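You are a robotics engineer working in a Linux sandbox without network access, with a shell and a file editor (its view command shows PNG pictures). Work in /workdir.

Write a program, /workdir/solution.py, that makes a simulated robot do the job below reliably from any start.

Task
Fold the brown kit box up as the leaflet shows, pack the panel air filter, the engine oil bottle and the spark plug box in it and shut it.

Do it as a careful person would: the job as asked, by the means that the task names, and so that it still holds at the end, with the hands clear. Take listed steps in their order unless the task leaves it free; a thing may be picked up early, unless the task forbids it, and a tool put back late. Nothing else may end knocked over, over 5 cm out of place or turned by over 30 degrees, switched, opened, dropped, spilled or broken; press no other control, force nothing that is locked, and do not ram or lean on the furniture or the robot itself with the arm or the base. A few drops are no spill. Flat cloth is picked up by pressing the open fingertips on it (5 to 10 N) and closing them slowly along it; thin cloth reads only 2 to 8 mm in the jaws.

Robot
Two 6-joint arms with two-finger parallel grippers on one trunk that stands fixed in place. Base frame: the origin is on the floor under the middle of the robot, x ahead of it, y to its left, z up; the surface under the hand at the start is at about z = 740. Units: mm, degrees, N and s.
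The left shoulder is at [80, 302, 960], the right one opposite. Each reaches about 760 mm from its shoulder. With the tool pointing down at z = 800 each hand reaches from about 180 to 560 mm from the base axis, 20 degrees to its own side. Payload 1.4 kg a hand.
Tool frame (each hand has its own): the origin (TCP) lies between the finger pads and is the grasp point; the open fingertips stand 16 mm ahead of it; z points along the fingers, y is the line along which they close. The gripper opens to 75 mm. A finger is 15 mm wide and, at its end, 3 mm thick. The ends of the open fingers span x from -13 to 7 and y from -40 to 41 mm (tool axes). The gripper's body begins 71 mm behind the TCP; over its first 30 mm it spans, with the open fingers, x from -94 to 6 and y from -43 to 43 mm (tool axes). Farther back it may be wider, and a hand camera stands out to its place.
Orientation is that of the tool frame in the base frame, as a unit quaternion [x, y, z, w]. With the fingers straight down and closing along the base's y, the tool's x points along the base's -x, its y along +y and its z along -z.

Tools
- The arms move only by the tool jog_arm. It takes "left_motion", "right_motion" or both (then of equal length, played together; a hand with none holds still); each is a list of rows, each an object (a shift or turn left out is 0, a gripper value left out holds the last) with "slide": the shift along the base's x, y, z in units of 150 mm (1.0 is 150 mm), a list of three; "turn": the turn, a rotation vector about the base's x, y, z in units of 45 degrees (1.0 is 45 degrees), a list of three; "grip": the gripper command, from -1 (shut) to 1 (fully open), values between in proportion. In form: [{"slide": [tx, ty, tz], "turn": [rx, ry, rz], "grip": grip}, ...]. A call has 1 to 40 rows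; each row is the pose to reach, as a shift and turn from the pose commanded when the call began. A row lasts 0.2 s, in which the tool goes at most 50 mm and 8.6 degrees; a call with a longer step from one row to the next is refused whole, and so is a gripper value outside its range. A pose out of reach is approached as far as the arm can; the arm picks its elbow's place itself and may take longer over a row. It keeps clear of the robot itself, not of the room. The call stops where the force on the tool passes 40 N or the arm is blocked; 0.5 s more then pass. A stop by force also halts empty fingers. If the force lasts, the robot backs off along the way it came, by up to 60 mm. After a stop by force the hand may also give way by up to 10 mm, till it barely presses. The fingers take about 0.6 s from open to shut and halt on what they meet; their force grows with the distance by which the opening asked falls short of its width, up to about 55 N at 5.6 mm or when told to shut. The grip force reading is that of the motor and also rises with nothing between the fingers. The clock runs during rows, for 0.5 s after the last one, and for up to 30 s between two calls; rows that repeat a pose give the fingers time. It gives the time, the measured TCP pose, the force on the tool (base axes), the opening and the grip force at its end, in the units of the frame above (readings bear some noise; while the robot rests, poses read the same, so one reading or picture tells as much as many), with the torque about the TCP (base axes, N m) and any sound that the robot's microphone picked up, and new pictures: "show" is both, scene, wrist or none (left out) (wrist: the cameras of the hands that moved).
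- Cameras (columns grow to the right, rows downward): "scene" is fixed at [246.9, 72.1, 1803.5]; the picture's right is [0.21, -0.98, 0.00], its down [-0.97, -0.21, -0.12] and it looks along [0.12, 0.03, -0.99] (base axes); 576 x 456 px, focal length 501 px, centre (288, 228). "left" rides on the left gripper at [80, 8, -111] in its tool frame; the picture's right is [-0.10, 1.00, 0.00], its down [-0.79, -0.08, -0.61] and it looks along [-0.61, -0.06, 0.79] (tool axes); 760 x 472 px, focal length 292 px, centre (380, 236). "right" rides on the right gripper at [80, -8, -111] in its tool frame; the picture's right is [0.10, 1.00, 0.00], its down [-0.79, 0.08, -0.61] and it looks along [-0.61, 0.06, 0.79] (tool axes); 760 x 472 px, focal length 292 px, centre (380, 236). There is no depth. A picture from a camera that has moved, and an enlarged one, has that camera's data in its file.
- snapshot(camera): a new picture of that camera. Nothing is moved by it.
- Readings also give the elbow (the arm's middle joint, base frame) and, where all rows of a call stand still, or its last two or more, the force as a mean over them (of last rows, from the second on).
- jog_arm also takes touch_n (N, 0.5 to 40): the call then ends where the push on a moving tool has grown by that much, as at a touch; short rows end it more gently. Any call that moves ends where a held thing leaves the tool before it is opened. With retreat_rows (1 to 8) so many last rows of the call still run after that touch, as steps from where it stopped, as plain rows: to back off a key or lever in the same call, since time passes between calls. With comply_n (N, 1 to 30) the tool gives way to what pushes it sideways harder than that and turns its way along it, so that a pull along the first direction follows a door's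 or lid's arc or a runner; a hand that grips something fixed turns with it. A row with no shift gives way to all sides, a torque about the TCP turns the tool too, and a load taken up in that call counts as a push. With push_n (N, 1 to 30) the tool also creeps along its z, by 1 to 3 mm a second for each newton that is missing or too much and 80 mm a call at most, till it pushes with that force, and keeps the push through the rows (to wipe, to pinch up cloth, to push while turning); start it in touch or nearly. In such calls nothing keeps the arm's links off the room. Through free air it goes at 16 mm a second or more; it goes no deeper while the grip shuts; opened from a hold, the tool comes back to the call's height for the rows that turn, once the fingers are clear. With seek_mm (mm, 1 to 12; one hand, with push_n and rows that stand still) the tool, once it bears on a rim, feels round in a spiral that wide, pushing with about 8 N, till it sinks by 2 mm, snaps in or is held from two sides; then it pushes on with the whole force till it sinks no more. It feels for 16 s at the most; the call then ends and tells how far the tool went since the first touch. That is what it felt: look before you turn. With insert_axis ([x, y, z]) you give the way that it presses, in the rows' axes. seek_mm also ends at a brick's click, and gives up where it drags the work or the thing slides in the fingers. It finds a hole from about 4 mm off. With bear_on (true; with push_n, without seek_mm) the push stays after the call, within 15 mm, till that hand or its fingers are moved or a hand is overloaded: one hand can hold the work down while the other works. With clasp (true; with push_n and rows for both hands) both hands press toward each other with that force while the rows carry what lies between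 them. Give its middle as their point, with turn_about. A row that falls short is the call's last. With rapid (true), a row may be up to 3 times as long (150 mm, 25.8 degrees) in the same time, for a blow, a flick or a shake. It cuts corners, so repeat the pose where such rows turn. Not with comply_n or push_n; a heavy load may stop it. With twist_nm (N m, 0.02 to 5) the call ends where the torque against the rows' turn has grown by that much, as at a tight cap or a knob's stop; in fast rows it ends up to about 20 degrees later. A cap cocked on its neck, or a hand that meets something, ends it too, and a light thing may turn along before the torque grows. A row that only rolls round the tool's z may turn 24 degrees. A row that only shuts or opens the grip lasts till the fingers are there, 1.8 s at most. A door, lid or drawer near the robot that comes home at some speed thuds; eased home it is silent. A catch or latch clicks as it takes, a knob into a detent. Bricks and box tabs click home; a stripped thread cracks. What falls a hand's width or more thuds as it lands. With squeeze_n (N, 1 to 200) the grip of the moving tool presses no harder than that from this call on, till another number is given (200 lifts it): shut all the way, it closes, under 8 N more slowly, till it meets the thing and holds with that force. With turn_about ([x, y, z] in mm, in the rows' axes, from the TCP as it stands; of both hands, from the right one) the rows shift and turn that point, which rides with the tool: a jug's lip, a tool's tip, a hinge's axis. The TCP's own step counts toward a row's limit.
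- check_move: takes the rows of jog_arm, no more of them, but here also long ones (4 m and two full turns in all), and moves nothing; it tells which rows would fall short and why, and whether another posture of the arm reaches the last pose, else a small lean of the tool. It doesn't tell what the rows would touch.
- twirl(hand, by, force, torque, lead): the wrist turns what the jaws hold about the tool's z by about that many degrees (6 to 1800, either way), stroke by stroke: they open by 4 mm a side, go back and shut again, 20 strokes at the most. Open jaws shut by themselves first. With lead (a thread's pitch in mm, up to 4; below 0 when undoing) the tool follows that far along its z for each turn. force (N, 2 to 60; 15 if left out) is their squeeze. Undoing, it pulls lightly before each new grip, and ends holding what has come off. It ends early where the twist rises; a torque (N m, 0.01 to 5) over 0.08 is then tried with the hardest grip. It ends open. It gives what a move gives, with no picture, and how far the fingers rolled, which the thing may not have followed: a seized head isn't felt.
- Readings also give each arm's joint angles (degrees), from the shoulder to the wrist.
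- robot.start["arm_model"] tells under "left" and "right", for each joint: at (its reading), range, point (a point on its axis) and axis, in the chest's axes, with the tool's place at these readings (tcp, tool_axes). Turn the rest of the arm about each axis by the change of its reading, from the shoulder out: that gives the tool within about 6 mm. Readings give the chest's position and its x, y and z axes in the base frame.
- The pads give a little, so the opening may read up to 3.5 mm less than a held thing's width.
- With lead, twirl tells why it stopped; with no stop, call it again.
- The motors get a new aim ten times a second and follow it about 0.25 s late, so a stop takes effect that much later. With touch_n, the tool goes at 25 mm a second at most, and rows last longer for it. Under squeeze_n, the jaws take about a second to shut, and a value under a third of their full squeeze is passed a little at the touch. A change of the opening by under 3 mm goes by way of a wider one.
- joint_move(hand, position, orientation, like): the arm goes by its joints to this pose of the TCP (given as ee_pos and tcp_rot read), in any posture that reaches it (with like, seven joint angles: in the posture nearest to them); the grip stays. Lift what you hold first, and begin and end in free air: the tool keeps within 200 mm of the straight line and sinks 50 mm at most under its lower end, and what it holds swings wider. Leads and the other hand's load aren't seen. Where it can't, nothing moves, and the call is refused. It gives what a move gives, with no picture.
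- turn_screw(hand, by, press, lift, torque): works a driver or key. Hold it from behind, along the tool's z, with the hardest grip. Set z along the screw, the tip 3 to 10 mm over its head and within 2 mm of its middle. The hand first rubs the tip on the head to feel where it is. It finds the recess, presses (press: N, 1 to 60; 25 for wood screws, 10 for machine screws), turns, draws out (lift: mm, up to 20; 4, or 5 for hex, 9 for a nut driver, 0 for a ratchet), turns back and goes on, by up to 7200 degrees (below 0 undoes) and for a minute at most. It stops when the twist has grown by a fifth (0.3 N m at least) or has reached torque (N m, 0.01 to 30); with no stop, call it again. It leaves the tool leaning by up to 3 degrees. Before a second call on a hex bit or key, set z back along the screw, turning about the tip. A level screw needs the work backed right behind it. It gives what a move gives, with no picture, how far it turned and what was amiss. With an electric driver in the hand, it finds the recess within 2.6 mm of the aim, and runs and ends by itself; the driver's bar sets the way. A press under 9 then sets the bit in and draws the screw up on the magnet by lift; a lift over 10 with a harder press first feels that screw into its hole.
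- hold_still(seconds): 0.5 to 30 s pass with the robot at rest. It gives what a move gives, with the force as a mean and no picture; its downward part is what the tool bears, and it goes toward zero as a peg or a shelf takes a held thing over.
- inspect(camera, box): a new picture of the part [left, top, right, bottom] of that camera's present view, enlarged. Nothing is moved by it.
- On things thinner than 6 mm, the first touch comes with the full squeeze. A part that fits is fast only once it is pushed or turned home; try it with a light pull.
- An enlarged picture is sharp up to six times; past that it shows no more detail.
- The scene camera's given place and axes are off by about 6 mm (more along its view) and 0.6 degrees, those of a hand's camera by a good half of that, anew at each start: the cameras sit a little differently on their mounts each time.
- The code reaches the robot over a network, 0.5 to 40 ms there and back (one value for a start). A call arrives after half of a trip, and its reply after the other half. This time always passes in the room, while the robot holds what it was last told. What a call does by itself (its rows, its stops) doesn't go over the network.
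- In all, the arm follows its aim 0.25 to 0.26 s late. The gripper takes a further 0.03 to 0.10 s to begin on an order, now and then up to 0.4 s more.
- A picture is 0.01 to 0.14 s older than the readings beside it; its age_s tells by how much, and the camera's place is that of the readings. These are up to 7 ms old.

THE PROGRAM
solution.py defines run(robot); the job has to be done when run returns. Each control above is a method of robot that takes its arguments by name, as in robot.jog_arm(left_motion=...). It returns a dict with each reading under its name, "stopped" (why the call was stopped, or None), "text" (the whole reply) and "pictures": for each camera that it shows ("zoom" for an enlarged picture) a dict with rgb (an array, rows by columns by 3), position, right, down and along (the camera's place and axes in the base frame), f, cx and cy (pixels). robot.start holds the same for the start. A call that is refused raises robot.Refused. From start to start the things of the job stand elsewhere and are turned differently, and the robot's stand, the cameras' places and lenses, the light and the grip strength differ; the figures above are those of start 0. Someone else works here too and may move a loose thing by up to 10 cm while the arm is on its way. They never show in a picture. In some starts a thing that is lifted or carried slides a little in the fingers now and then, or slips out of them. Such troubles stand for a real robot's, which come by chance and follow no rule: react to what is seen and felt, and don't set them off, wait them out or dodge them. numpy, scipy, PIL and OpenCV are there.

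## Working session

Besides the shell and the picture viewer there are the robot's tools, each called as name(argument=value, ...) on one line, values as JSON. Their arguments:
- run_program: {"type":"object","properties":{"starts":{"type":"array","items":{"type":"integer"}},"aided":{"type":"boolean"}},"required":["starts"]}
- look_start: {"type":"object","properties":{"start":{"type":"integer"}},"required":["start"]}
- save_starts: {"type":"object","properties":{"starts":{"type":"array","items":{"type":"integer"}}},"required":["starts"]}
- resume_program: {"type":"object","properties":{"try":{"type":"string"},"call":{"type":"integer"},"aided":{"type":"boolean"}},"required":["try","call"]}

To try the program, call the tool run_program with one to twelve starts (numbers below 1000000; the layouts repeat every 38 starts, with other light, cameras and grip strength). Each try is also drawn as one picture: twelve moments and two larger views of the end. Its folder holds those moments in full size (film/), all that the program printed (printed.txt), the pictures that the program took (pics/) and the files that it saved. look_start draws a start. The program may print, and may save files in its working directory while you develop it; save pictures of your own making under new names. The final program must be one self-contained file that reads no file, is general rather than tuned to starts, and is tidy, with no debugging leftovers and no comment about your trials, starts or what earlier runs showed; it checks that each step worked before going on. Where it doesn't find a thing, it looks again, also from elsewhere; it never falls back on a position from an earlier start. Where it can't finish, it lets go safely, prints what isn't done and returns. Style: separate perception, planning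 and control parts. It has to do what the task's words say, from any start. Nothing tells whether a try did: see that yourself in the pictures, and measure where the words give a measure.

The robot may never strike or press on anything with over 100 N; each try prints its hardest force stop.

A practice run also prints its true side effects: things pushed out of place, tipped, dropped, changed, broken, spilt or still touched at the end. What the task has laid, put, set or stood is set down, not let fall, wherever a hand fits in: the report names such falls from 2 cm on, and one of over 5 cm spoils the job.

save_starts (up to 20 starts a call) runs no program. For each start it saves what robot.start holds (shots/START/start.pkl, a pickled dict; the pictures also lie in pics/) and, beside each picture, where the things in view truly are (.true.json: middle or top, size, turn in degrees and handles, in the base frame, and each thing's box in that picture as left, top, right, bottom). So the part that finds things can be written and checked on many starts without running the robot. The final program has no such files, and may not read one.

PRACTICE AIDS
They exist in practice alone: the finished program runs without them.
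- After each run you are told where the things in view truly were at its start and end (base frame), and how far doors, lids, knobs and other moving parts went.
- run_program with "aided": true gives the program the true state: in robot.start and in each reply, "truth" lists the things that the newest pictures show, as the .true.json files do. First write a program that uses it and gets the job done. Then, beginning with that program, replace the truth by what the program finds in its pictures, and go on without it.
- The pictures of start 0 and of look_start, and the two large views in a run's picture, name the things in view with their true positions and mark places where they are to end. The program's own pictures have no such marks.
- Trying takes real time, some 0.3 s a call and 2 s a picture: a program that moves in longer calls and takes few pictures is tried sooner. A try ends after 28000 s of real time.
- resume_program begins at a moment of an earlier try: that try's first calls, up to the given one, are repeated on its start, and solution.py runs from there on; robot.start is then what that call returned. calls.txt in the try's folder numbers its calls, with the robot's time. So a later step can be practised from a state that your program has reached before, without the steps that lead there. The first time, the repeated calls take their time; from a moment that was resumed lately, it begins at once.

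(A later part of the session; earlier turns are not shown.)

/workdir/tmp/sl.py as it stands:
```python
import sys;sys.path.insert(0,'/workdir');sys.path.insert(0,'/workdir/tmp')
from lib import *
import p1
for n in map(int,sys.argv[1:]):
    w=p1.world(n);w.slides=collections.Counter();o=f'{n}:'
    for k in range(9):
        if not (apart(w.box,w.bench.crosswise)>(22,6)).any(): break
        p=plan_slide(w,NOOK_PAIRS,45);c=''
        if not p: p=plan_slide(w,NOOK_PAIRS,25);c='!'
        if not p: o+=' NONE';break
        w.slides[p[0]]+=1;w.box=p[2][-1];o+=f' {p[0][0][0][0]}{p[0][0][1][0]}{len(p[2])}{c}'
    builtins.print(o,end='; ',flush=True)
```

```bash
cd /workdir && sed -n 1,330p src/h_skills.py
```

```text
# ======================================================================================================
# Control: handling the parts
# ======================================================================================================

def sight_part(world, part, hand, above):
    """Finds a part with the camera of the hand above it; if need be, from nearer the robot or from the side."""
    for shift in ((0, 0, 0), (-60, 0, 0), (-20, -70 * SIDE[hand], 30)):
        world.arms.move({hand: pose(place=shift) @ above})
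        if seen := find_part(world.snapshot(hand), part):
            return seen
    raise Mishap(f"the {part.name} isn't under the hand")


def take_part(world, part, hand, frame, hold):
    """Looks at a part once more from just above it and grips it. Gives the frame that it was taken in."""
    arms, above = world.arms, raised(frame @ hold, HOVER)
    arms.swing(hand, above)
    arms.grip(hand, 75)
    world.parts[part] = seen = sight_part(world, part, hand, above)
    found = min((seen.pose, seen.pose @ planar(0, 0, 180)), key=lambda T: apart(T, frame)[1])
    if apart(found, frame).max() > 25 or not arms.model[hand].reaches(found @ hold, 1):
        raise Mishap(f"the {part.name} has moved")
    arms.move({hand: [raised(found @ hold, seen.size[2] + 8), found @ hold]})
    arms.pinch(hand, f"the {part.name}", PART_SQUEEZE, (seen.size[1] - 6, seen.size[1] + 6))
    return found


def carry_part(world, part, hand, path):
    """Takes the held part along a path and sets it down at the end, or back at the start if the way is blocked."""
    arms, width, passed = world.arms, world.arms.opening(hand), [world.arms.goal[hand].T]
    try:
        for T in path[:-1]:
            arms.move({hand: T}, carrying=True)
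            passed.append(T)
        arms.move({hand: path[-1]}, speed=70, carrying=True)
        if arms.where(hand)[2, 3] > path[-1][2, 3] + 7:
            raise Mishap(f"something lies under the {part.name}")
    except Mishap:
        if arms.opening(hand) > width - 4:
            arms.move({hand: passed[::-1]}, speed=100, carrying=True)
        raise
    arms.grip(hand, width + 8)
    arms.move({hand: raised(path[-1], 80)})


def carrying_height(world):
    return 12 + max(seen.size[2] for seen in world.parts.values())


def pull_part(world, part):
    plan = plan_pull(world.arms.model, world.parts[part])
    if plan is None:
        raise Mishap(f"the {part.name} is out of reach")
    (hand, start, end), arms = plan, world.arms
    arms.swing(hand, drawn_back(raised(start, 25), 45))
    arms.move({hand: Aim(raised(start, 15), opening=0)})
    level = arms.feel_table({hand: start})[hand] + 3
    arms.move({hand: [raised(start, level), raised(end, level)]}, speed=70)
    arms.move({hand: [raised(blend(end, start, 0.2), height) for height in (10, 60)]})


def park_part(world, part):
    """Lays a part down beside the place of work, turned so that it can be packed from there."""
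    plan = plan_parking(world.arms.model, world.parts[part], taken_cells(world, part))
    if plan is None:
        return pull_part(world, part)
    hand, frame, hold, spot = plan
    frame, height = take_part(world, part, hand, frame, hold), carrying_height(world)
    return carry_part(world, part, hand, [raised(frame @ hold, height), raised(spot @ hold, height), spot @ hold])


def pack_part(world, part):
    seen = world.parts[part]
    grasp = next(plan_grasps(world.arms.model, seen.pose, (PACKING_PITCH, 35)), None)
    if grasp is None:
        park_part(world, part)
        return
    hand, frame, hold = grasp
    frame, height = take_part(world, part, hand, frame, hold), carrying_height(world)
    slot, beside = slot_pose(world.box, part, seen.size), world.box @ planar(-170 * SIDE[hand], -8, 90)
    way = [raised(frame, height), raised(beside, 72), raised(slot @ planar(-6, 0, 0), 70), raised(slot, 45), slot]
    world.brought.add(part)
    carry_part(world, part, hand, [T @ hold for T in way])
    world.arms.move({hand: raised(beside @ planar(-30, 0, 0) @ hold, 110)})


# ======================================================================================================
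# Control: moving the blank and raising its front and back walls
# ======================================================================================================

def slide_blank(world):
    """Slides the flat blank between two fingertips that stand on the table."""
    arms, pairs = world.arms, NOOK_PAIRS if max(world.folds.values()) < 7 else NOOK_PAIRS[:1]
    plan = plan_slide(world, pairs, clearance=45) or plan_slide(world, pairs, clearance=25)
    if plan is None:
        raise Mishap("the blank is out of the hands' reach")
    choice, fingers, way = plan
    world.slides[choice] += 1
    first, last = ({finger.hand: finger.pose(station) for finger in fingers} for station in (way[0], way[-1]))
    along = [first] + [{finger.hand: finger.pose(station, -4) for finger in fingers} for station in way]
    for hand in HANDS:
        arms.swing(hand, raised(first[hand], 60))
    arms.move({hand: Aim(raised(first[hand], 10), opening=0) for hand in HANDS}, settle=3)
    levels = arms.feel_table(first)
    for poses in along:
        arms.move({hand: raised(poses[hand], levels[hand] - 0.2) for hand in HANDS}, speed=60)
        for hand in HANDS:  # a fingertip that drags on the table digs in, unless it is eased off
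            levels[hand] += np.clip((arms.force(hand)[2] - 5) / 3, 0, 2)
    world.box = way[-1]
    arms.move({hand: [raised(blend(along[-1][hand], last[hand], 0.5), 3), raised(last[hand], 50)] for hand in HANDS})


def arc(u, crease, radius, angle, behind=0.0):
    """A place behind a flap that turns up about a crease along u."""
    return np.array([u, crease + radius * cos(angle) + behind * sin(angle), radius * sin(angle) - behind * cos(angle)])


def arc_force(angle, turning, inward=0.0):
    return np.array([0, -turning * sin(angle) - inward * cos(angle), turning * cos(angle) - inward * sin(angle)])


class Pin:
    """A shut hand that pins the box to the table with its fingertips."""

    def __init__(self, world, hand, place, stance, point=(6, 2, 16), press=20):
        self.arms, self.hand, self.side = world.arms, hand, Side(world.box, hand)
        self.place, self.stance, self.point, self.press = np.add(place, CARD / 2 * EZ), stance, point, press

    def above(self, height, outward=0):
        return self.side.aim(self.place + [0, outward, height], self.stance, self.point, opening=0)

    def against(self, force=(0, 0, 0)):
        """Presses down and takes up most of the force that the other hand exerts."""
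        return self.side.aim(self.place, self.stance, self.point, (-0.7 * force[0], 0.7 * force[1], -self.press), 0)

    def take(self):
        self.arms.move({self.hand: self.above(12)}, settle=2)
        self.arms.move({self.hand: [self.above(-1.5), self.against()]}, speed=80)

    def leave(self, height=80, outward=0):
        self.arms.move({self.hand: [self.above(0), self.above(12), self.above(height, outward)]})


def pry(world, hand, pin, u, length, lift, stages, curl=0.0):
    """Lifts a flat flap by friction on its cut edge, so far that it keeps a gap for a fingertip."""
    arms, side = world.arms, Side(world.box, hand)

    def pad(angle, gap=0, height=0, force=(0, 0, 0)):
        radius = length * (1 - curl * (angle / 40) ** 2) + gap
        return side.aim(arc(u, 59, radius, angle, CARD / 2) + height * EZ, (0, 5.5), (0, 20, 16), force, 40)

    arms.swing(hand, pad(0, 6, 70).T)
    arms.move({hand: pad(0, 5, 10)}, settle=1)
    level = arms.feel_table({hand: pad(0, 5).T})[hand]
    for top, thrust in stages:
        arms.move({hand: [pad(0, 5, level - 1), pad(0, -8, level - 1)]}, speed=40)
        angles = np.r_[0, np.linspace(0, top, 5)]
        forces = [arc_force(angle, lift * min(1, angle / 14) - 3 * (angle == 0), thrust) for angle in angles]
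        arms.move({hand: [pad(angle, 0, level, force) for angle, force in zip(angles, forces)],
                   pin.hand: [pin.against(force) for force in forces]}, speed=90)
        arms.move({hand: [pad(top / 3, force=arc_force(0, 0, thrust / 2)), pad(top / 4, 8)],
                   pin.hand: [pin.against()] * 2}, speed=80)
    arms.move({hand: [pad(0, 14, 45), pad(0, 20, 130)]})


def pry_front_wall(world):
    pin = Pin(world, "right", (-25, 20, 0), (15, 25), (6, 0, 16), 22)
    world.arms.swing(pin.hand, pin.above(90).T)
    pin.take()
    pry(world, "left", pin, -25, 58.4, 4.7, ((19, 14), (32, 12)))
    pin.leave(90)


def pry_lid(world):
    pin = Pin(world, "left", (-20, 15, 0), (20, 55))
    world.arms.swing(pin.hand, pin.above(80).T)
    pin.take()
    pry(world, "right", pin, -20, WALL + LID + TUCK, 1.3, ((26, 7.5), (42, 7)), 0.08)
    pin.leave()


class Pusher:
    """A shut hand whose tip gets under the front or back wall and turns it about its crease."""

    def __init__(self, world, hand, u, last_lean):
        self.arms, self.hand, self.side = world.arms, hand, Side(world.box, hand)
        self.u, self.last_lean = u, last_lean

    def tip(self, v, z, lean=58, force=(0, 0, 0)):
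        """Far out to the side the wrist is turned toward the robot, away from what stands at the table's back."""
        return self.side.aim((self.u, v, z), (20, lean, np.interp(v, (200, 290), (0, -22))), (3, 0, 16), force, 0)

    def behind(self, angle, force=(0, 0, 0)):
        return self.tip(*arc(0, 59, 49, angle, 4)[1:], np.interp(angle, (20, 138), (58, self.last_lean)), force)

    def wedge(self, pin):
        self.arms.move({self.hand: self.tip(126, 3)}, speed=80)
        self.arms.move({self.hand: [self.tip(116, 3), self.tip(108, 4)],
                        pin.hand: [pin.against(), pin.against((0, -8, 0))]}, speed=60)

    def turn(self, pin, first, last):
        angles = np.linspace(first, last, 2 + int((last - first) / 10))
        forces = [arc_force(angle, min(5.3, (angle - first) / 4 + 1)) for angle in angles]
        self.arms.move({self.hand: list(map(self.behind, angles, forces)), pin.hand: list(map(pin.against, forces))},
                       speed=80)

    def release(self, pin, last):
        angles = np.linspace(last, 0.45 * last, 6)[1:]
        self.arms.move({self.hand: list(map(self.behind, angles)), pin.hand: [pin.against()] * 5}, speed=100)


def fold_back_wall(world):
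    """Lifts the lid out of the way and bends the back wall well past upright, since it springs back."""
    arms, push = world.arms, Pusher(world, "right", -20, 35)
    pin = Pin(world, "left", (-10, 5, 0), (0, 50), (0, 2, 16))
    arms.swing(pin.hand, pin.above(80).T)
    arms.swing(push.hand, push.tip(330, 70, 50).T)
    pin.take()
    arms.move({push.hand: [push.tip(315, 20, 50), push.tip(300, 8)]}, settle=1)
    lifting = ((20, 140), (40, 140), (58, 130), (66, 95), (66, 40))
    arms.move({push.hand: [push.tip(255, 12)] + [push.tip(*arc(0, 117, r, angle, 3)[1:]) for angle, r in lifting]})
    push.wedge(pin)
    push.turn(pin, 12, 80)
    push.release(pin, 80)
    pin.leave(15)
    pin = Pin(world, "left", (-10, 45, 0), (0, 54), (0, 2, 16))
    pin.take()
    push.turn(pin, 40, 145)
    pin.leave(25, 30)
    arms.move({pin.hand: [pin.side.aim(arc(-10, -14, 95, angle, 3) + 36 * EZ, (10, 70)) for angle in (15, 35, 55, 70)]})
    arms.wait(3)
    arms.move({pin.hand: pin.above(40, 30)})
    pin.take()
    push.release(pin, 145)
    arms.move({push.hand: [push.tip(140, 30), push.tip(260, 80, 40)]})
    pin.leave(70, 100)


def over_the_lid(world):
    """The way of the right hand to the middle of the box that lies crosswise."""
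    side = Side(world.box, "right")
    return [side.aim((-60, 260, 260), (28, 20)).T, side.aim((-35, 10, 250), (28, 0)).T]


def fold_front_wall(world):
    arms, push = world.arms, Pusher(world, "left", -30, 52)
    pin = Pin(world, "right", (-30, 10, 0), (28, 0), (6, 0, 16))
    arms.swing(push.hand, push.tip(170, 80).T)
    arms.move({pin.hand: over_the_lid(world) + [pin.above(150)]})
    pin.take()
    arms.move({push.hand: push.tip(140, 25)}, settle=1)
    push.wedge(pin)
    push.turn(pin, 12, 145)
    arms.wait(8)
    push.release(pin, 145)
    arms.move({push.hand: [push.tip(140, 40), push.tip(200, 120, 40)]})
    pin.leave(100)
    arms.move({pin.hand: over_the_lid(world)[::-1]})


def carry_box(world):
    """Takes the box by its front wall and sets it down facing the robot."""
    arms, start, goal, wall = world.arms, world.box, world.bench.facing, world.folds["front"]
    crosswise = apart(start, goal)[1] > 40
    grasp = rot(EX, 90 - wall) @ rot(EY, 25) @ rot(EZ, 180) @ DOWN

    def grip(box, height, opening=None):
        return Aim(box @ tool_at(grasp, (40, -59 - height * cos(wall), height * sin(wall))), opening=opening)

    if crosswise:
        arms.move({"right": over_the_lid(world)})
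    else:
        arms.swing("right", grip(start, 110).T)
    arms.move({"right": grip(start, 90, 60)}, settle=1)
    arms.move({"right": grip(start, 30)})
    arms.pinch("right", "the front wall")
    arms.move({"right": [grip(blend(start, goal, t), 31) for t in np.linspace(0, 1, 9)]}, speed=80, carrying=True)
    world.box = goal
    arms.grip("right", 50)
    arms.move({"right": grip(goal, 120)})


# ======================================================================================================
# Control: the ears and the side walls
# ======================================================================================================

# Pitch, lean, turn and roll of the hand with the back (1) or front (-1) ear at 0, 60, 110 and 150 degrees.
EAR_STANCES = {1: ((10, 35, 35, 38), (55, 45, 20, 5), (0, 0, 0, 0), (0, -15, -45, -60)),
               -1: ((35, 25, 5, -5), (10, 20, 25, 24), (0, 0, 0, 0), (-60, -55, -40, -20))}


def ear_aim(side, end, angle, push=0):
    """The shut fingertips behind the back or front ear as it stands at an angle."""
    wall, radius, height = 80 - 4 * end, np.interp(angle, (60, 110), (44, 41)), np.interp(angle, (80, 140), (24, 10))
    _, v, inward = arc(0, 90, radius, angle, 4)
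    place = end * (59 + height * cos(wall) - inward * sin(wall)), v, height * sin(wall) + inward * cos(wall)
    stance = [np.interp(angle, (0, 60, 110, 150), values) for values in EAR_STANCES[end]]
    return side.aim(place, stance, force=(-end * push * cos(angle), -push * sin(angle), 0), opening=0)


def fold_ears(world, hand):
    """Lays those ears of one side that still stand out flat against their walls, from where they spring back."""
    arms, side = world.arms, Side(world.box, hand)
    pin = Pin(world, other(hand), (-10, 125, 0), (20, 30), press=14)
    arms.swing(pin.hand, pin.above(90).T)
    pin.take()

    def fold(end, far, near):
        start = ear_aim(side, end, -25)
        arms.swing(hand, pose(place=side.vector(far)) @ start.T)
        arms.move({hand: [Aim(pose(place=side.vector(near)) @ start.T, opening=0), start]})
        arms.move({hand: [ear_aim(side, end, angle, np.clip(angle / 15, 0, 1.5)) for angle in range(-10, 171, 15)]})
        arms.wait(6)

    if world.folds[hand + " back ear"] < EAR_IN:
        fold(1, (-10, 50, 65), (0, 30, 0))
        arms.move({hand: [ear_aim(side, 1, angle) for angle in range(150, 59, -15)] + [side.aim((0, 150, 80), (30, 30))]})
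    if world.folds[hand + " front ear"] < EAR_IN:
        fold(-1, (0, 0, 80), (0, 0, 45))
        way_back = ((150, 8), (130, 18), (110, 20), (90, 22), (90, 70))
        arms.move({hand: [raised(ear_aim(side, -1, angle).T, z) for angle, z in way_back]})
    pin.leave(90)


def wall_aim(side, angle, push=0):
    """Angles up to 90 raise the outer wall; the next 180 roll the inner wall over with the inner finger."""
    radius = np.interp(angle, (30, 90, 150, 195, 240, 265), (43, 37, 37, 43, 39, 30))
    outer, rim, behind = min(angle, 90), angle - max(angle - 90, 0) / 2, np.interp(angle, (150, 200), (4, 1.4))
    place = arc(0, 93.2, WALL, outer) + arc(0, 0, 6.8, rim) + arc(0, 0, radius, angle, behind)
    opening = max(0, np.interp(angle, (110, 160), (0, 1)) * (np.interp(angle, (180, 230), (104, 95)) - place[1]))
```

```bash
cd /workdir && sed -n 331,610p src/h_skills.py; cat dev/harness.py
```

```text
    stance = np.interp(angle, (20, 130), (15, 34)), np.interp(angle, (20, 90, 170, 215), (58, 45, 15, 0))
    return side.aim(place, stance, (0, -opening / 2, 16), arc_force(angle, push), opening)


class Clamp:
    """A hand that grips the box on its own side and can tip it about the outermost edge there."""

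    def __init__(self, world, hand, T, edge, point, press):
        self.arms, self.hand, self.side = world.arms, hand, Side(world.box, hand)
        self.T, self.edge, self.point, self.press = T, edge, apply(inv(T), self.side.point(point)), press

    def tipped(self, angle):
        return self.side.tipped(self.T, self.edge, angle)

    def against(self, force=(0, 0, 0)):
        return Aim(self.T, self.side.vector((0, 0.7 * force[1], -self.press)), self.point)

    def leave(self):
        self.arms.move({self.hand: self.T})
        self.arms.grip(self.hand, 36)
        self.arms.move({self.hand: [raised(self.T, 48), raised(drawn_back(self.T, 40), 48)]})


def clamp_back_ear(world, hand):
    """Grips the back ear and with it draws the back wall upright."""
    arms, side, corner = world.arms, Side(world.box, hand), (59, 88, 0)

    def grip(wall, height=0, opening=None):
        T = hinge(side.point(corner), side.axes @ EY, 92 - wall) @ side.aim((24, 85, 16), (46, 0, -7)).T
        return Aim(raised(T, height), opening=opening)

    leaning = world.folds["back"] - 2
    arms.swing(hand, grip(80, 80).T)
    arms.move({hand: [grip(leaning + 8, 55, 40)] * 3 + [grip(leaning), grip(leaning, opening=10)]}, settle=1)
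    arms.pinch(hand, "the back ear", squeeze=6)
    arms.move({hand: [*map(grip, np.linspace(leaning, 92, 5)[1:]), grip(92, -3), grip(92)]}, speed=50)
    arms.pinch(hand, "the back ear")
    return Clamp(world, hand, grip(87.5).T, 215, (59, 40, 0), 7)


def clamp_side_wall(world, hand):
    T = Side(world.box, hand).aim((0, 90, 36), (25, 0), (0, 0, 0)).T
    world.arms.swing(hand, drawn_back(T, 85))
    world.arms.move({hand: [Aim(drawn_back(T, 60), opening=50)] * 3 + [T]})
    world.arms.pinch(hand, "the side wall", squeeze=25)
    return Clamp(world, hand, T, 95, (0, 90, 36), 10)


def right_front_wall(world, hand):
    """Pinches the front wall upright."""
    arms, side = world.arms, Side(world.box, hand)

    def grip(u, back=0, opening=None):
        return side.aim((u, 42, 30), (0, 35, 0, 90), (0, 0, 16 + back), opening=opening)

    arms.swing(hand, grip(-68, 90).T)
    arms.move({hand: [grip(-68, 65, 50)] * 3 + [grip(-68), grip(-63, opening=24), grip(-59, opening=8)]}, settle=1)
    arms.pinch(hand, "the front wall")
    arms.grip(hand, 40)
    arms.move({hand: grip(-59, 90)})


def seat_tabs(world, hand):
    """Pinches the double wall shut and strokes down it, which draws the inner wall's tabs into their slots."""
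    arms, side = world.arms, Side(world.box, hand)

    def grip(z, pull=0):
        return side.aim((0, 89, z), (34, 0), force=(0, 0, -pull))

    for squeeze in (25, 32, 40):
        arms.pinch(hand, "the side wall")
        arms.move({hand: grip(33)})
        arms.grip(hand, 0, squeeze)
        with contextlib.suppress(Mishap):
            arms.move({hand: [grip(28, 10), grip(14, 18), grip(14, 4)]}, speed=50)
        arms.grip(hand, 20)
        if arms.clicks >= TABS:
            break
        arms.move({hand: grip(32)})
    arms.move({hand: side.aim((0, 89, 75), (20, 0))})


def press_rim(world, hand):
    """Presses on the rim's inner edge, so that the tabs click home."""
    side = Side(world.box, hand)
    stages = ((75, 0), (60, 0), (59, 21), (59, 21), (60, 0), (75, 0))
    pressing = [side.aim((0, 85, z), (20, 0, 0, -60), force=(0, 0, -force), opening=0) for z, force in stages]
    world.arms.move({hand: pressing + [side.aim((-30, 120, 130), (22, 10, 0, -30))]}, speed=100)


def get_under_side_wall(world, hand, clamp):
    """Tips the box so that the fingertips get under the flat side wall."""
    arms, side = world.arms, Side(world.box, hand)
    arms.swing(hand, side.aim((0, 250, 60), (15, 58, -10)).T)
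    before = world.snapshot(clamp.hand)
    arms.move({hand: side.aim((0, 240, 10), (15, 58, -10), opening=0), clamp.hand: clamp.tipped(6)}, settle=2)
    arms.move({hand: side.aim((0, 200, 10), (15, 58))})
    arms.move({clamp.hand: [clamp.T, clamp.against()]}, speed=60)
    if card_change(before, world.snapshot(clamp.hand)) > 0.22:
        raise Mishap("the box has turned in the grip")


def refold_side_wall(world, hand, clamp):
    """Stands up a side wall that has sprung half open, and slides the parted fingers down over its rim."""
    arms, side = world.arms, Side(world.box, hand)

    def astride(z, lean, opening, out=0):
        return Aim(side.tipped(side.aim((0, 95, z), (34, lean), (0, opening / 2, 16)).T, 93.2, out), opening=opening)

    path = [astride(42, 22, 44, out) for out in np.linspace(100 - world.folds[hand + " outer"], 0, 5)]
    arms.swing(hand, drawn_back(path[0].T, 70))
    arms.move({hand: Aim(drawn_back(path[0].T, 40), opening=44), clamp.hand: clamp.against()}, settle=2)
    arms.move({hand: path}, speed=80)
    for stage in ((52, 30, 24), (50, 10, 22), (42, 0, 22), (34, 0, 22), (30, 0, 16)):
        arms.move({hand: astride(*stage)}, speed=60)
        if arms.lag(hand) > 18:
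            raise Mishap("the side wall doesn't give way")


def roll_side_wall(world, hand, clamp):
    """Pushes the side wall up and over in sweeps, and checks after each that it has followed."""
    side = Side(world.box, hand)
    for angles in (range(15, 106, 15), (122, 135), (150, 165), (180, 195), (210,), (225, 240), (250, 260)):
        pushes = np.interp(angles, (15, 30, 90, 110, 180, 230), (0, 1.5, 1.5, 2.5, 3.5, 0))
        world.arms.move({hand: [wall_aim(side, angle, push) for angle, push in zip(angles, pushes)],
                         clamp.hand: [clamp.against(force) for force in map(arc_force, angles, pushes)]}, speed=80)
        if world.arms.lag(hand) > 14:
            raise Mishap("the side wall doesn't give way")


def fold_side_wall(world, hand):
    """Raises a side wall, rolls it over the ears and locks it, while the other hand holds the box.

    The wall counts as locked once its tabs have clicked, or once it has been pressed home again while standing.
    """
    arms, stood, other_stands = world.arms, side_stands(world.folds, hand), side_stands(world.folds, other(hand))
    arms.clicks = 0
    world.locked.discard(hand)
    clamp = (clamp_side_wall if other_stands else clamp_back_ear)(world, other(hand))
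    if world.folds[hand + " rim"] + world.folds[hand + " inner"] > 25:
        refold_side_wall(world, hand, clamp)
        world.folds |= sprung_side(hand)
    else:
        if not other_stands:
            arms.move({clamp.hand: clamp.against()})
            right_front_wall(world, hand)
        get_under_side_wall(world, hand, clamp)
        roll_side_wall(world, hand, clamp)
    seat_tabs(world, hand)
    press_rim(world, hand)
    if arms.clicks or stood:
        world.locked.add(hand)
    clamp.leave()


# ======================================================================================================
# Control: the lid
# ======================================================================================================

HELD_GAPE = 90


def flap_aim(box, hand, flap, gape, angle, back=0, opening=None):
    """A grip on the tuck flap or on a hand's own lid wing, or the pose that far back from it."""
    s, name = -SIDE[hand], flap if flap == "tuck" else f"{hand} {flap}"
    slant, x, y = (50, 25, 252) if flap == "tuck" else (40, 121, 189)
    along, across = np.array([-s * sin(slant), -cos(slant), 0]), np.array([s * cos(slant), -sin(slant), 0])
    grip = tool_at(np.c_[across, np.cross(along, across), along], (s * x, y, 0), (0, 0, 16 + back))
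    return Aim(panel_poses(box, {"back": 87, "lid": 93 - gape, name: angle})[name] @ grip, opening=opening)


def wing_aims(box, stages, hands=HANDS):
    return {hand: [flap_aim(box, hand, "wing", *stage) for stage in stages] for hand in hands}


def crease_tuck(world, wing):
    """Bends the tuck flap with the left hand while the right one holds the lid by its wing."""
    arms, box, tuck = world.arms, world.box, world.folds["tuck"]
    arms.swing("left", flap_aim(box, "left", "tuck", HELD_GAPE, tuck, 70).T)
    arms.move({"left": [flap_aim(box, "left", "tuck", HELD_GAPE, tuck, back, 70) for back in (70, 70, 70, 0)]})
    arms.pinch("left", "the tuck flap")
    stages = ((92, 30), (95, 60), (97, 84), (97, 84), (94, 60), (HELD_GAPE, 40))
    arms.move({"left": [flap_aim(box, "left", "tuck", *stage) for stage in stages],
               "right": [flap_aim(box, "right", "wing", stage[0], wing) for stage in stages]})
    arms.grip("left", 40)
    arms.move({"left": flap_aim(box, "left", "tuck", *stages[-1], 82)})


def on_tuck(side, gape, height=0, push=0):
    """The shut fingertips on the tuck flap, close to its crease."""
    flap = rot(EY, gape - 36)
    place = [62, -20, WALL + height] + rot(EY, gape) @ [-LID, 0, 0] + flap @ [-14, 0, CARD / 2]
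    return side.aim(place, (0, 25, 0, 75), (6, 0, 16), -push * flap @ EZ, 0)


def lower_lid(world):
    """Folds the tuck flap and the wings in and lowers the lid till the wings run inside the side walls."""
    arms, box, folds = world.arms, world.box, world.folds
    sides = {hand: Side(box, hand) for hand in HANDS}

    def take_wing(hand, gape):
        wing = folds[hand + " wing"]
        arms.move(wing_aims(box, [(min(gape, HELD_GAPE), wing, 60, 70)] * 3 + [(min(gape, 94), wing)], [hand]))
        arms.pinch(hand, "the lid's wing")
        arms.move(wing_aims(box, [(HELD_GAPE, wing)], [hand]))

    def leave_wing(hand):
        arms.grip(hand, 24)
        arms.move({hand: [flap_aim(box, hand, "wing", 50, 92, 26), sides[hand].aim((-40, 135, 100), (72, 0))]})

    arms.swing("right", flap_aim(box, "right", "wing", HELD_GAPE, folds["right wing"], 60).T)
    take_wing("right", gape_of(folds))
    if folds["tuck"] < 30:
        crease_tuck(world, folds["right wing"])
    else:
        arms.swing("left", flap_aim(box, "left", "wing", HELD_GAPE, folds["left wing"], 60).T)
    take_wing("left", HELD_GAPE)
    arms.move(wing_aims(box, ((90, 20), (89, 40), (86, 60), (78, 80), (74, 93))))
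    arms.move(wing_aims(box, ((66, 93), (58, 92), (49, 92))))
    leave_wing("right")
    side = sides["right"]
    arms.move({"right": [side.aim((-30, 130, 185), (15, 20, 0, 45), opening=0), on_tuck(side, 49, 35), on_tuck(side, 49, 2)]})
    leave_wing("left")
    arms.move({"left": sides["left"].aim((-60, 200, 130), (45, 15))})
    arms.move({"right": [on_tuck(side, gape, 0, 3) for gape in (45, 35, 25, 15, 8)]}, speed=80)
    arms.move({"right": [on_tuck(side, 28), on_tuck(side, 40, 15), on_tuck(side, 40, 45)]})


def ramp_aim(side, gape, tuck, push=0, back=0):
    """The sloping back of one finger against the tuck flap's edge, which slides down it as the flap folds."""
    edge = [63, -28, WALL] + rot(EY, gape) @ [-LID, 0, 0] + rot(EY, gape - tuck) @ [-TUCK, 0, CARD / 2]
    roll, nod = np.interp(tuck, (45, 85), (70, 90)), np.interp(tuck, (85, 105), (0, 5))
    place = edge - [back + np.interp(roll, (70, 90), (15, 7)), 0, np.interp(tuck, (40, 105), (13, 17))]
    slope = np.interp(tuck, (45, 105), (38, 15))
    return side.aim(np.maximum(place, [-np.inf, -np.inf, 62]), (0, 15, 0, roll, nod), (0, 15, 16),
                    (push * cos(slope), 0, -push * sin(slope)), 30)


def on_lid(side, gape, height=0, push=0):
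    lid = rot(EY, gape)
    return side.aim([62, 42, WALL] + lid @ [-78, 0, CARD / 2 + height], (-8, 52), (6, 2, 16), -push * lid @ EZ, 0)


def tuck_in(world):
    """The right hand folds the tuck flap under and guides it like a shoehorn while the left one lowers the lid."""
    arms, left, right = world.arms, Side(world.box, "left"), Side(world.box, "right")
    gape, tuck = gape_of(world.folds), world.folds["tuck"]
    nod = np.interp(gape, (30, 36), (8, 12))

    def horn(u, z, opening=0, force=(0, 0, 0)):
        return right.aim((u, -28, z), (0, 15, 0, 90, nod), (0, opening / 2, 16), force, opening)

    pin = Pin(world, "left", (10, 86, WALL), (10, 26), press=24)
    arms.swing("left", pin.above(50, 50).T)
    arms.swing("right", raised(ramp_aim(right, gape, tuck, back=20).T, 80))
    arms.move({"left": pin.above(30, 30)}, settle=2)
    pin.take()
    arms.move({"right": ramp_aim(right, gape, tuck, back=8)})
    stages = [(angle, np.interp(angle, (40, 60, 90), (2, 4, 4.5))) for angle in np.linspace(tuck, 104, 7)]
    arms.move({"right": [ramp_aim(right, gape, *stage) for stage in stages],
               "left": [pin.against((push, 0, 0)) for _, push in stages]}, speed=60)
    arms.move({"right": horn(-56, 50, 30, (3, 0, 0))}, speed=60)
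    arms.move({"right": horn(-58, 50, 12, (2, 0, 0))}, speed=60, settle=1)
    arms.pinch("right", "the front wall", squeeze=10)
    pin.leave(40, 20)
    arms.move({"right": horn(-62, 50, 0, (0, 0, -3)), "left": left.aim((15, 110, 140), (5, 45))})
    arms.move({"left": on_lid(left, gape + 6, 15)})
    arms.move({"left": [on_lid(left, gape + 3)] + [on_lid(left, g, 0, 12) for g in np.linspace(gape, 9, 5)]}, speed=30)
    arms.grip("right", 12)
    arms.move({"right": [horn(-62, 66, 12), horn(-72, 85, 12)]}, speed=60)
    arms.move({"right": right.aim((-80, 100, 140), (0, 25, 0, 90))})
    arms.move({"left": [on_lid(left, 4, 0, 12), on_lid(left, -1, 0, 22)]}, speed=50)
    arms.move({"left": on_lid(left, 0, 70)})




# ---------------- development harness ----------------
import pickle, os, time, builtins, traceback, sys
np.set_printoptions(precision=1, suppress=True, linewidth=220)
LIVE=not re.fullmatch('/workdir(/tmp|/dev)?',os.getcwd())
TRUE={'front wall':'front','back wall':'back','lid':'lid','tuck flap':'tuck'}
SHORT={'front':'F','back':'B','lid':'lid','tuck':'tuck'}
PIV={'front':(0,-59),'back':(0,59),'lid':(0,117),'tuck':(0,231.5)}
for _h,_s in (('left',-1),('right',1)):
    for _a,_b,_c,_p in (('lid wing','wing','w',(82,173.2)),('front ear','front ear','Fe',(90,-89)),('back ear','back ear','Be',(90,89)),('outer wall','outer','o',(93.2,0)),('wall top','rim','t',(151.2,0)),('inner wall','inner','i',(158,0))):
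        TRUE[f'{_h} {_a}']=f'{_h} {_b}';SHORT[f'{_h} {_b}']=_h[0].upper()+_c;PIV[f'{_h} {_b}']=(_p[0]*_s,_p[1])
def _w(f,a):
    with open(f if LIVE else '/dev/stdout','a') as o: builtins.print(re.sub(r'\[ ','[',re.sub(' +',' ',' '.join(map(str,a)))), file=o)
def detail(*a):
    if LIVE or '-v' in sys.argv: _w('detail.txt',a)
def print(*a):
    _w('log.txt',a)
    if LIVE: detail('#',*a)
class Spy:
    def __init__(s, robot, state=None):
        s.r, s.start, s.Refused = robot, robot.start, robot.Refused
        s.st=state or dict(n=0,things={},G=None,said={});s.fresh=[];s.take(robot.start)
    def take(s,out):
        if out.get('truth') is not None:
            s.fresh=out['truth']
            for t in out['truth']: s.st['things'][t['name']]=dict(t,n=s.st['n'])
    def __getattr__(s, name):
        f = getattr(s.r, name)
        def g(**k):
            try: out = f(**k)
            except s.Refused: s.st['n']+=REFUSED_COUNTS; raise
            s.st['n'] += 1; s.take(out)
            for key in out:
                if not key.startswith(('left_','right_','chest','text','truth','pictures','clock','stopped','taken','stops so')) and 'times;' not in key and 'joints allow' not in key and 'hardest press' not in key: print('  NOTE', s.st['n'], key[:110], str(out[key])[:90])
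            if out.get('stopped'): detail('  STOP',s.st['n'],out['stopped'][:110])
            return out
        return g
    def folds(s,age=1e9): return {TRUE[k[14:]]:t['now'] for k,t in s.st['things'].items() if k[14:] in TRUE and s.st['n']-t['n']<=age}
    def box(s,age=3,raw=False):
        T={k:t for k,t in s.st['things'].items() if s.st['n']-t['n']<=age};b=s.st['things'].get('brown kit box')
        if not b: return None
        PP=panel_poses(pose(),s.folds());P=[(apply(PP[TRUE[k[14:]]],[*PIV[TRUE[k[14:]]],0]),t['pivot']) for k,t in T.items() if k[14:] in TRUE and 'wing' not in k]
        x=[*b['centre'][:2],b['yaw']]
        if len(P)>2:
            a,c=map(np.array,zip(*P));x=least_squares(lambda y:np.r_[(apply(planar(*y),a)-c)[:,:2].ravel(),(y-x)*('brown kit box' in T)],x,loss='soft_l1').x
        B=planar(*x,TABLE+CARD/2)
        return B if raw or s.st['G'] is None else s.st['G']@B
    def changes(s):
        now={SHORT[k]:round(v) for k,v in s.folds().items()};b=s.st['things'].get('brown kit box');said=s.st['said']
        if b: now.update(x=round(b['centre'][0]),y=round(b['centre'][1]),z=round(b['centre'][2]),yaw=round(b['yaw']),tilt=b['tilt'])
        out=[f'{k}={v}' for k,v in now.items() if abs(v-said.get(k,0))>=2 and not said.update({k:v})]
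        for p in PARTS:
            t=s.st['things'].get(p.name)
            if t and np.abs(np.subtract(t['centre'],said.get(p.name,0))).max()>2: said[p.name]=t['centre'];out.append(f"{p.name.split()[1]}{np.int32(t['centre'])}{t['yaw']:.0f}t{t['tilt']}")
        return ' '.join(out)
REFUSED_COUNTS=1
def xyy(B): return f'({B[0,3]:.1f},{B[1,3]:.1f},{yaw_of(B):.1f})'
def fstr(f): return ' '.join(f'{v}={f[k]:.0f}' for k,v in SHORT.items() if abs(f.get(k,0))>1.6)
def _plain(o):
    if isinstance(o,set): return ('__s',[p.name for p in o])
    c=type(o).__name__
    if c in globals() and isinstance(o,tuple): return ('__t',c,tuple(_plain(v) for v in o))
    if c in globals() and hasattr(o,'__dict__'): return ('__o',c,{k:_plain(v) for k,v in o.__dict__.items() if k!='robot'})
    return {_plain(k):_plain(v) for k,v in o.items() if k!='pictures'} if isinstance(o,dict) else [_plain(v) for v in o] if isinstance(o,list) else o
def _back(o):
    if isinstance(o,tuple) and o and isinstance(o[0],str) and o[0]=='__s': return {p for p in PARTS if p.name in o[1]}
    if isinstance(o,tuple) and o and isinstance(o[0],str) and o[0]=='__t':
        if o[1]=='Part': return next(p for p in PARTS if p.name==o[2][0])
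        return globals()[o[1]](*map(_back,o[2]))
    if isinstance(o,tuple) and o and isinstance(o[0],str) and o[0]=='__o':
        x=object.__new__(globals()[o[1]]);x.__dict__.update(_back(o[2]));return x
    return {_back(k):_back(v) for k,v in o.items()} if isinstance(o,dict) else [_back(v) for v in o] if isinstance(o,list) else o
def save(W):
    import zlib
    if LIVE: pickle.dump((W.robot.st['n'],zlib.compress(pickle.dumps((W.robot.st,_plain(W))))),open('ck.pkl','ab'))
def load(robot,name,call):
    import zlib
    f=open(f'/workdir/runs/{name}/ck.pkl','rb');n=-1
    while n<call: n,d=pickle.load(f)
    assert n==call,n
    st,d=pickle.loads(zlib.decompress(d));W=_back(d)
    W.__dict__.setdefault('brought',set());W.__dict__.setdefault('slides',collections.Counter());W.__dict__.setdefault('locked',{h for h in HANDS if side_stands(W.folds,h)})
    if robot: W.robot=W.arms.robot=Spy(robot,st)
    return W
_call=Arms.call
def _logged(A,control,**k):
    stop=_call(A,control,**k);W=Spy.W;out=[]
    if W.box is None: return stop
    fr=[f for f in traceback.extract_stack() if f.name not in ('_logged','_smove','play','move','swing','grip','pinch','wait')][-1]
    for h in HANDS:
        if h+'_motion' in k or abs(A.reply[h+'_ee_pos'][1])<330:
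            S=Side(W.box,h);f=lambda v:(S.axes.T@v)*[1,S.sign,1];tip=apply(A.where(h),TIP)
            out.append(f"{h[0]}{f(tip-S.centre).round().astype(int)}F{f(-A.force(h)).round().astype(int)}o{A.opening(h):.1f}")
    detail(A.robot.st['n'],fr.name,'SW' if 'like' in k else '',*out,A.robot.changes())
    if AFTER_SWING and 'like' in k and not stop: A.call(A.robot.jog_arm,**{k['hand']+'_motion':[{'slide':[0,0,0]}]})
    return stop
AFTER_SWING=False
Arms.call=_logged
_pinit=Picture.__init__
def _pi(s,data,camera): _pinit(s,data,camera);s.data=data
Picture.__init__=_pi
_fit=fit_box
USE_TRUTH=True
def fit_box(pictures,table,box,folds,expected):
    R=Spy.W.robot;t=time.process_time();B,F,Q=_fit(pictures,table,box,folds,expected);t=time.process_time()-t;Bt=R.box();Ft={**folds,**R.folds()}
    if LIVE: pickle.dump(dict(pics=[dict(png=cv2.imencode('.png',p.data['rgb'])[1],f=p.data['f'],cx=p.data['cx'],cy=p.data['cy'],camera=p.camera) for p in pictures],box=box,folds=folds,expected=expected,true_box=Bt,true_folds=Ft,fresh=list(R.folds(3)),got=(B,F),n=R.st['n']),open(f"look_{R.st['n']:04d}.pkl",'wb'))
    if Bt is None: print('   est',xyy(B),fstr(F),f'q{Q:.2f}');return B,F,Q
    print('   true',xyy(Bt),fstr(Ft),'' if USE_TRUTH==2 else f"| err {xyy(inv(Bt)@B)} {fstr({k:F[k]-v for k,v in R.folds(3).items() if abs(F[k]-v)>3})} q{Q:.2f}")
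    return (Bt,Ft,1) if USE_TRUTH else (B,F,Q)
_next=next_step
STOP_AT=None
def next_step(W):
    R=W.robot
    if R.st['G'] is None and R.box() is not None: R.st['G']=W.box@inv(R.box(9,True));print('frame',xyy(R.st['G']),'box',xyy(W.box),'bench',W.bench.crosswise[0,3],W.bench.facing[0,3])
    step=_next(W);save(W)
    print(R.st['n'],f"{W.arms.reply.get('clock',0):.0f}s",step and step.name)
    if step and STOP_AT and re.search(STOP_AT,step.name): return None
    return step
RESUME=None
_run=run
_winit=World.__init__
def _wi(s,robot): Spy.W=s;_winit(s,robot)
World.__init__=_wi
def run(robot):
    t=time.time()
    try:
        if RESUME:
            which=RESUME
            if isinstance(RESUME,list):
                b=[t for t in robot.start['truth'] if t['name']=='brown kit box'][0]
                def gap(r):
                    import zlib
                    f=open(f'/workdir/runs/{r[0]}/ck.pkl','rb');n=-1
                    while n<r[1]: n,d=pickle.load(f)
                    t=pickle.loads(zlib.decompress(d))[0]['things']['brown kit box']
                    return np.abs(np.subtract(t['centre'],b['centre'])).sum()+abs(t['yaw']-b['yaw'])
                which=min(RESUME,key=gap);print('resume',which,round(gap(which),1))
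            Spy.W=W=load(robot,*which)
            if type(robot).__name__=='Fake': robot.attach(W)
            globals().get('main',work)(W)
        else: _run(Spy(robot))
    except Exception as e: print('EXC',*[f'{f.name}:{f.lineno}' for f in traceback.extract_tb(e.__traceback__)][-5:],repr(e)[:300])
    print('end call',Spy.W.robot.st['n'],f"clock {Spy.W.arms.reply.get('clock',0):.0f}",'real',round(time.time()-t))
    if LIVE and QUIET: robot.inspect(camera='scene',box=[0,0,20,20])
QUIET=True
_find=find_part
def find_part(picture,part,*a):
    r=_find(picture,part,*a)
    if LIVE:
        R=Spy.W.robot;t=R.st['things'].get(part.name);G=R.st['G']
        if t and G is not None:
            Tt=G@planar(*t['centre'][:2],t['yaw'],TABLE)
            if r:
                e=min((inv(Tt)@r.pose@planar(0,0,k) for k in (0,180)),key=lambda T:abs(yaw_of(T)))
                if picture.camera[2,3]<1200 or apart(e,pose()).max()>4: detail('  find',R.st['n'],part.name[:5],'cam z',int(picture.camera[2,3]),f'misfit {r.misfit:.1f} err',xyy(e),r.size)
            elif picture.camera[2,3]<1200: pickle.dump((picture.data,picture.camera,part.name,Tt),open(f"miss_{R.st['n']}.pkl",'wb'))
    return r
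SPLIT=None
_move=Arms.move
def _smove(A,paths,**k):
    fr=traceback.extract_stack()[-2].name
    if SPLIT and re.search(SPLIT,fr) and all(isinstance(p,list) for p in paths.values()):
        for each in zip(*paths.values()): _move(A,dict(zip(paths,each)),**k)
    else: _move(A,paths,**k)
Arms.move=_smove
_cc=card_change
def card_change(a,b):
    r=_cc(a,b);print('   change',round(r,2));return r
```

```bash
cd /workdir && sed -i 's/w=p1.world(n);w.slides/w=p1.world(n);import types;w.arms=types.SimpleNamespace(model=w.M);w.slides/' tmp/sl.py && (timeout 550 python3 tmp/sl.py $(seq 0 18) > tmp/sl_a.txt 2>&1 & timeout 550 python3 tmp/sl.py $(seq 19 37) > tmp/sl_b.txt 2>&1; wait; cat tmp/sl_a.txt; echo; cat tmp/sl_b.txt)
```

```text
0: ww2! ft11 nt13; 1: fw12 ft13; 2: fb6 fw12 ft13; 3: NONE; 4: fb9 ft2 NONE; 5: fw10 nt13; 6: ft5 fb6 fb10 NONE; 7: ft12; 8: ft12; 9: ft13; 10: fw12 ft13; 11: ft13; 12: ft13; 13: fw8 ft13; 14: fw12; 15: ft13; 16: ft13; 17: fb4 fw13; 18: ww3 NONE; 
19: fw12 ft13; 20: ft13; 21: nt13; 22: fb7 ft12; 23: fw13; 24: fw12; 25: ft13; 26: ft13; 27: fb8 ft12; 28: ft8 NONE; 29: fb7 ft12; 30: fb6 ft13; 31: ft13; 32: fb10 nt13; 33: fb7 fb9 NONE; 34: fb10 ft3 fw2 NONE; 35: ft13; 36: fb6 ft13; 37: fw13; 
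```

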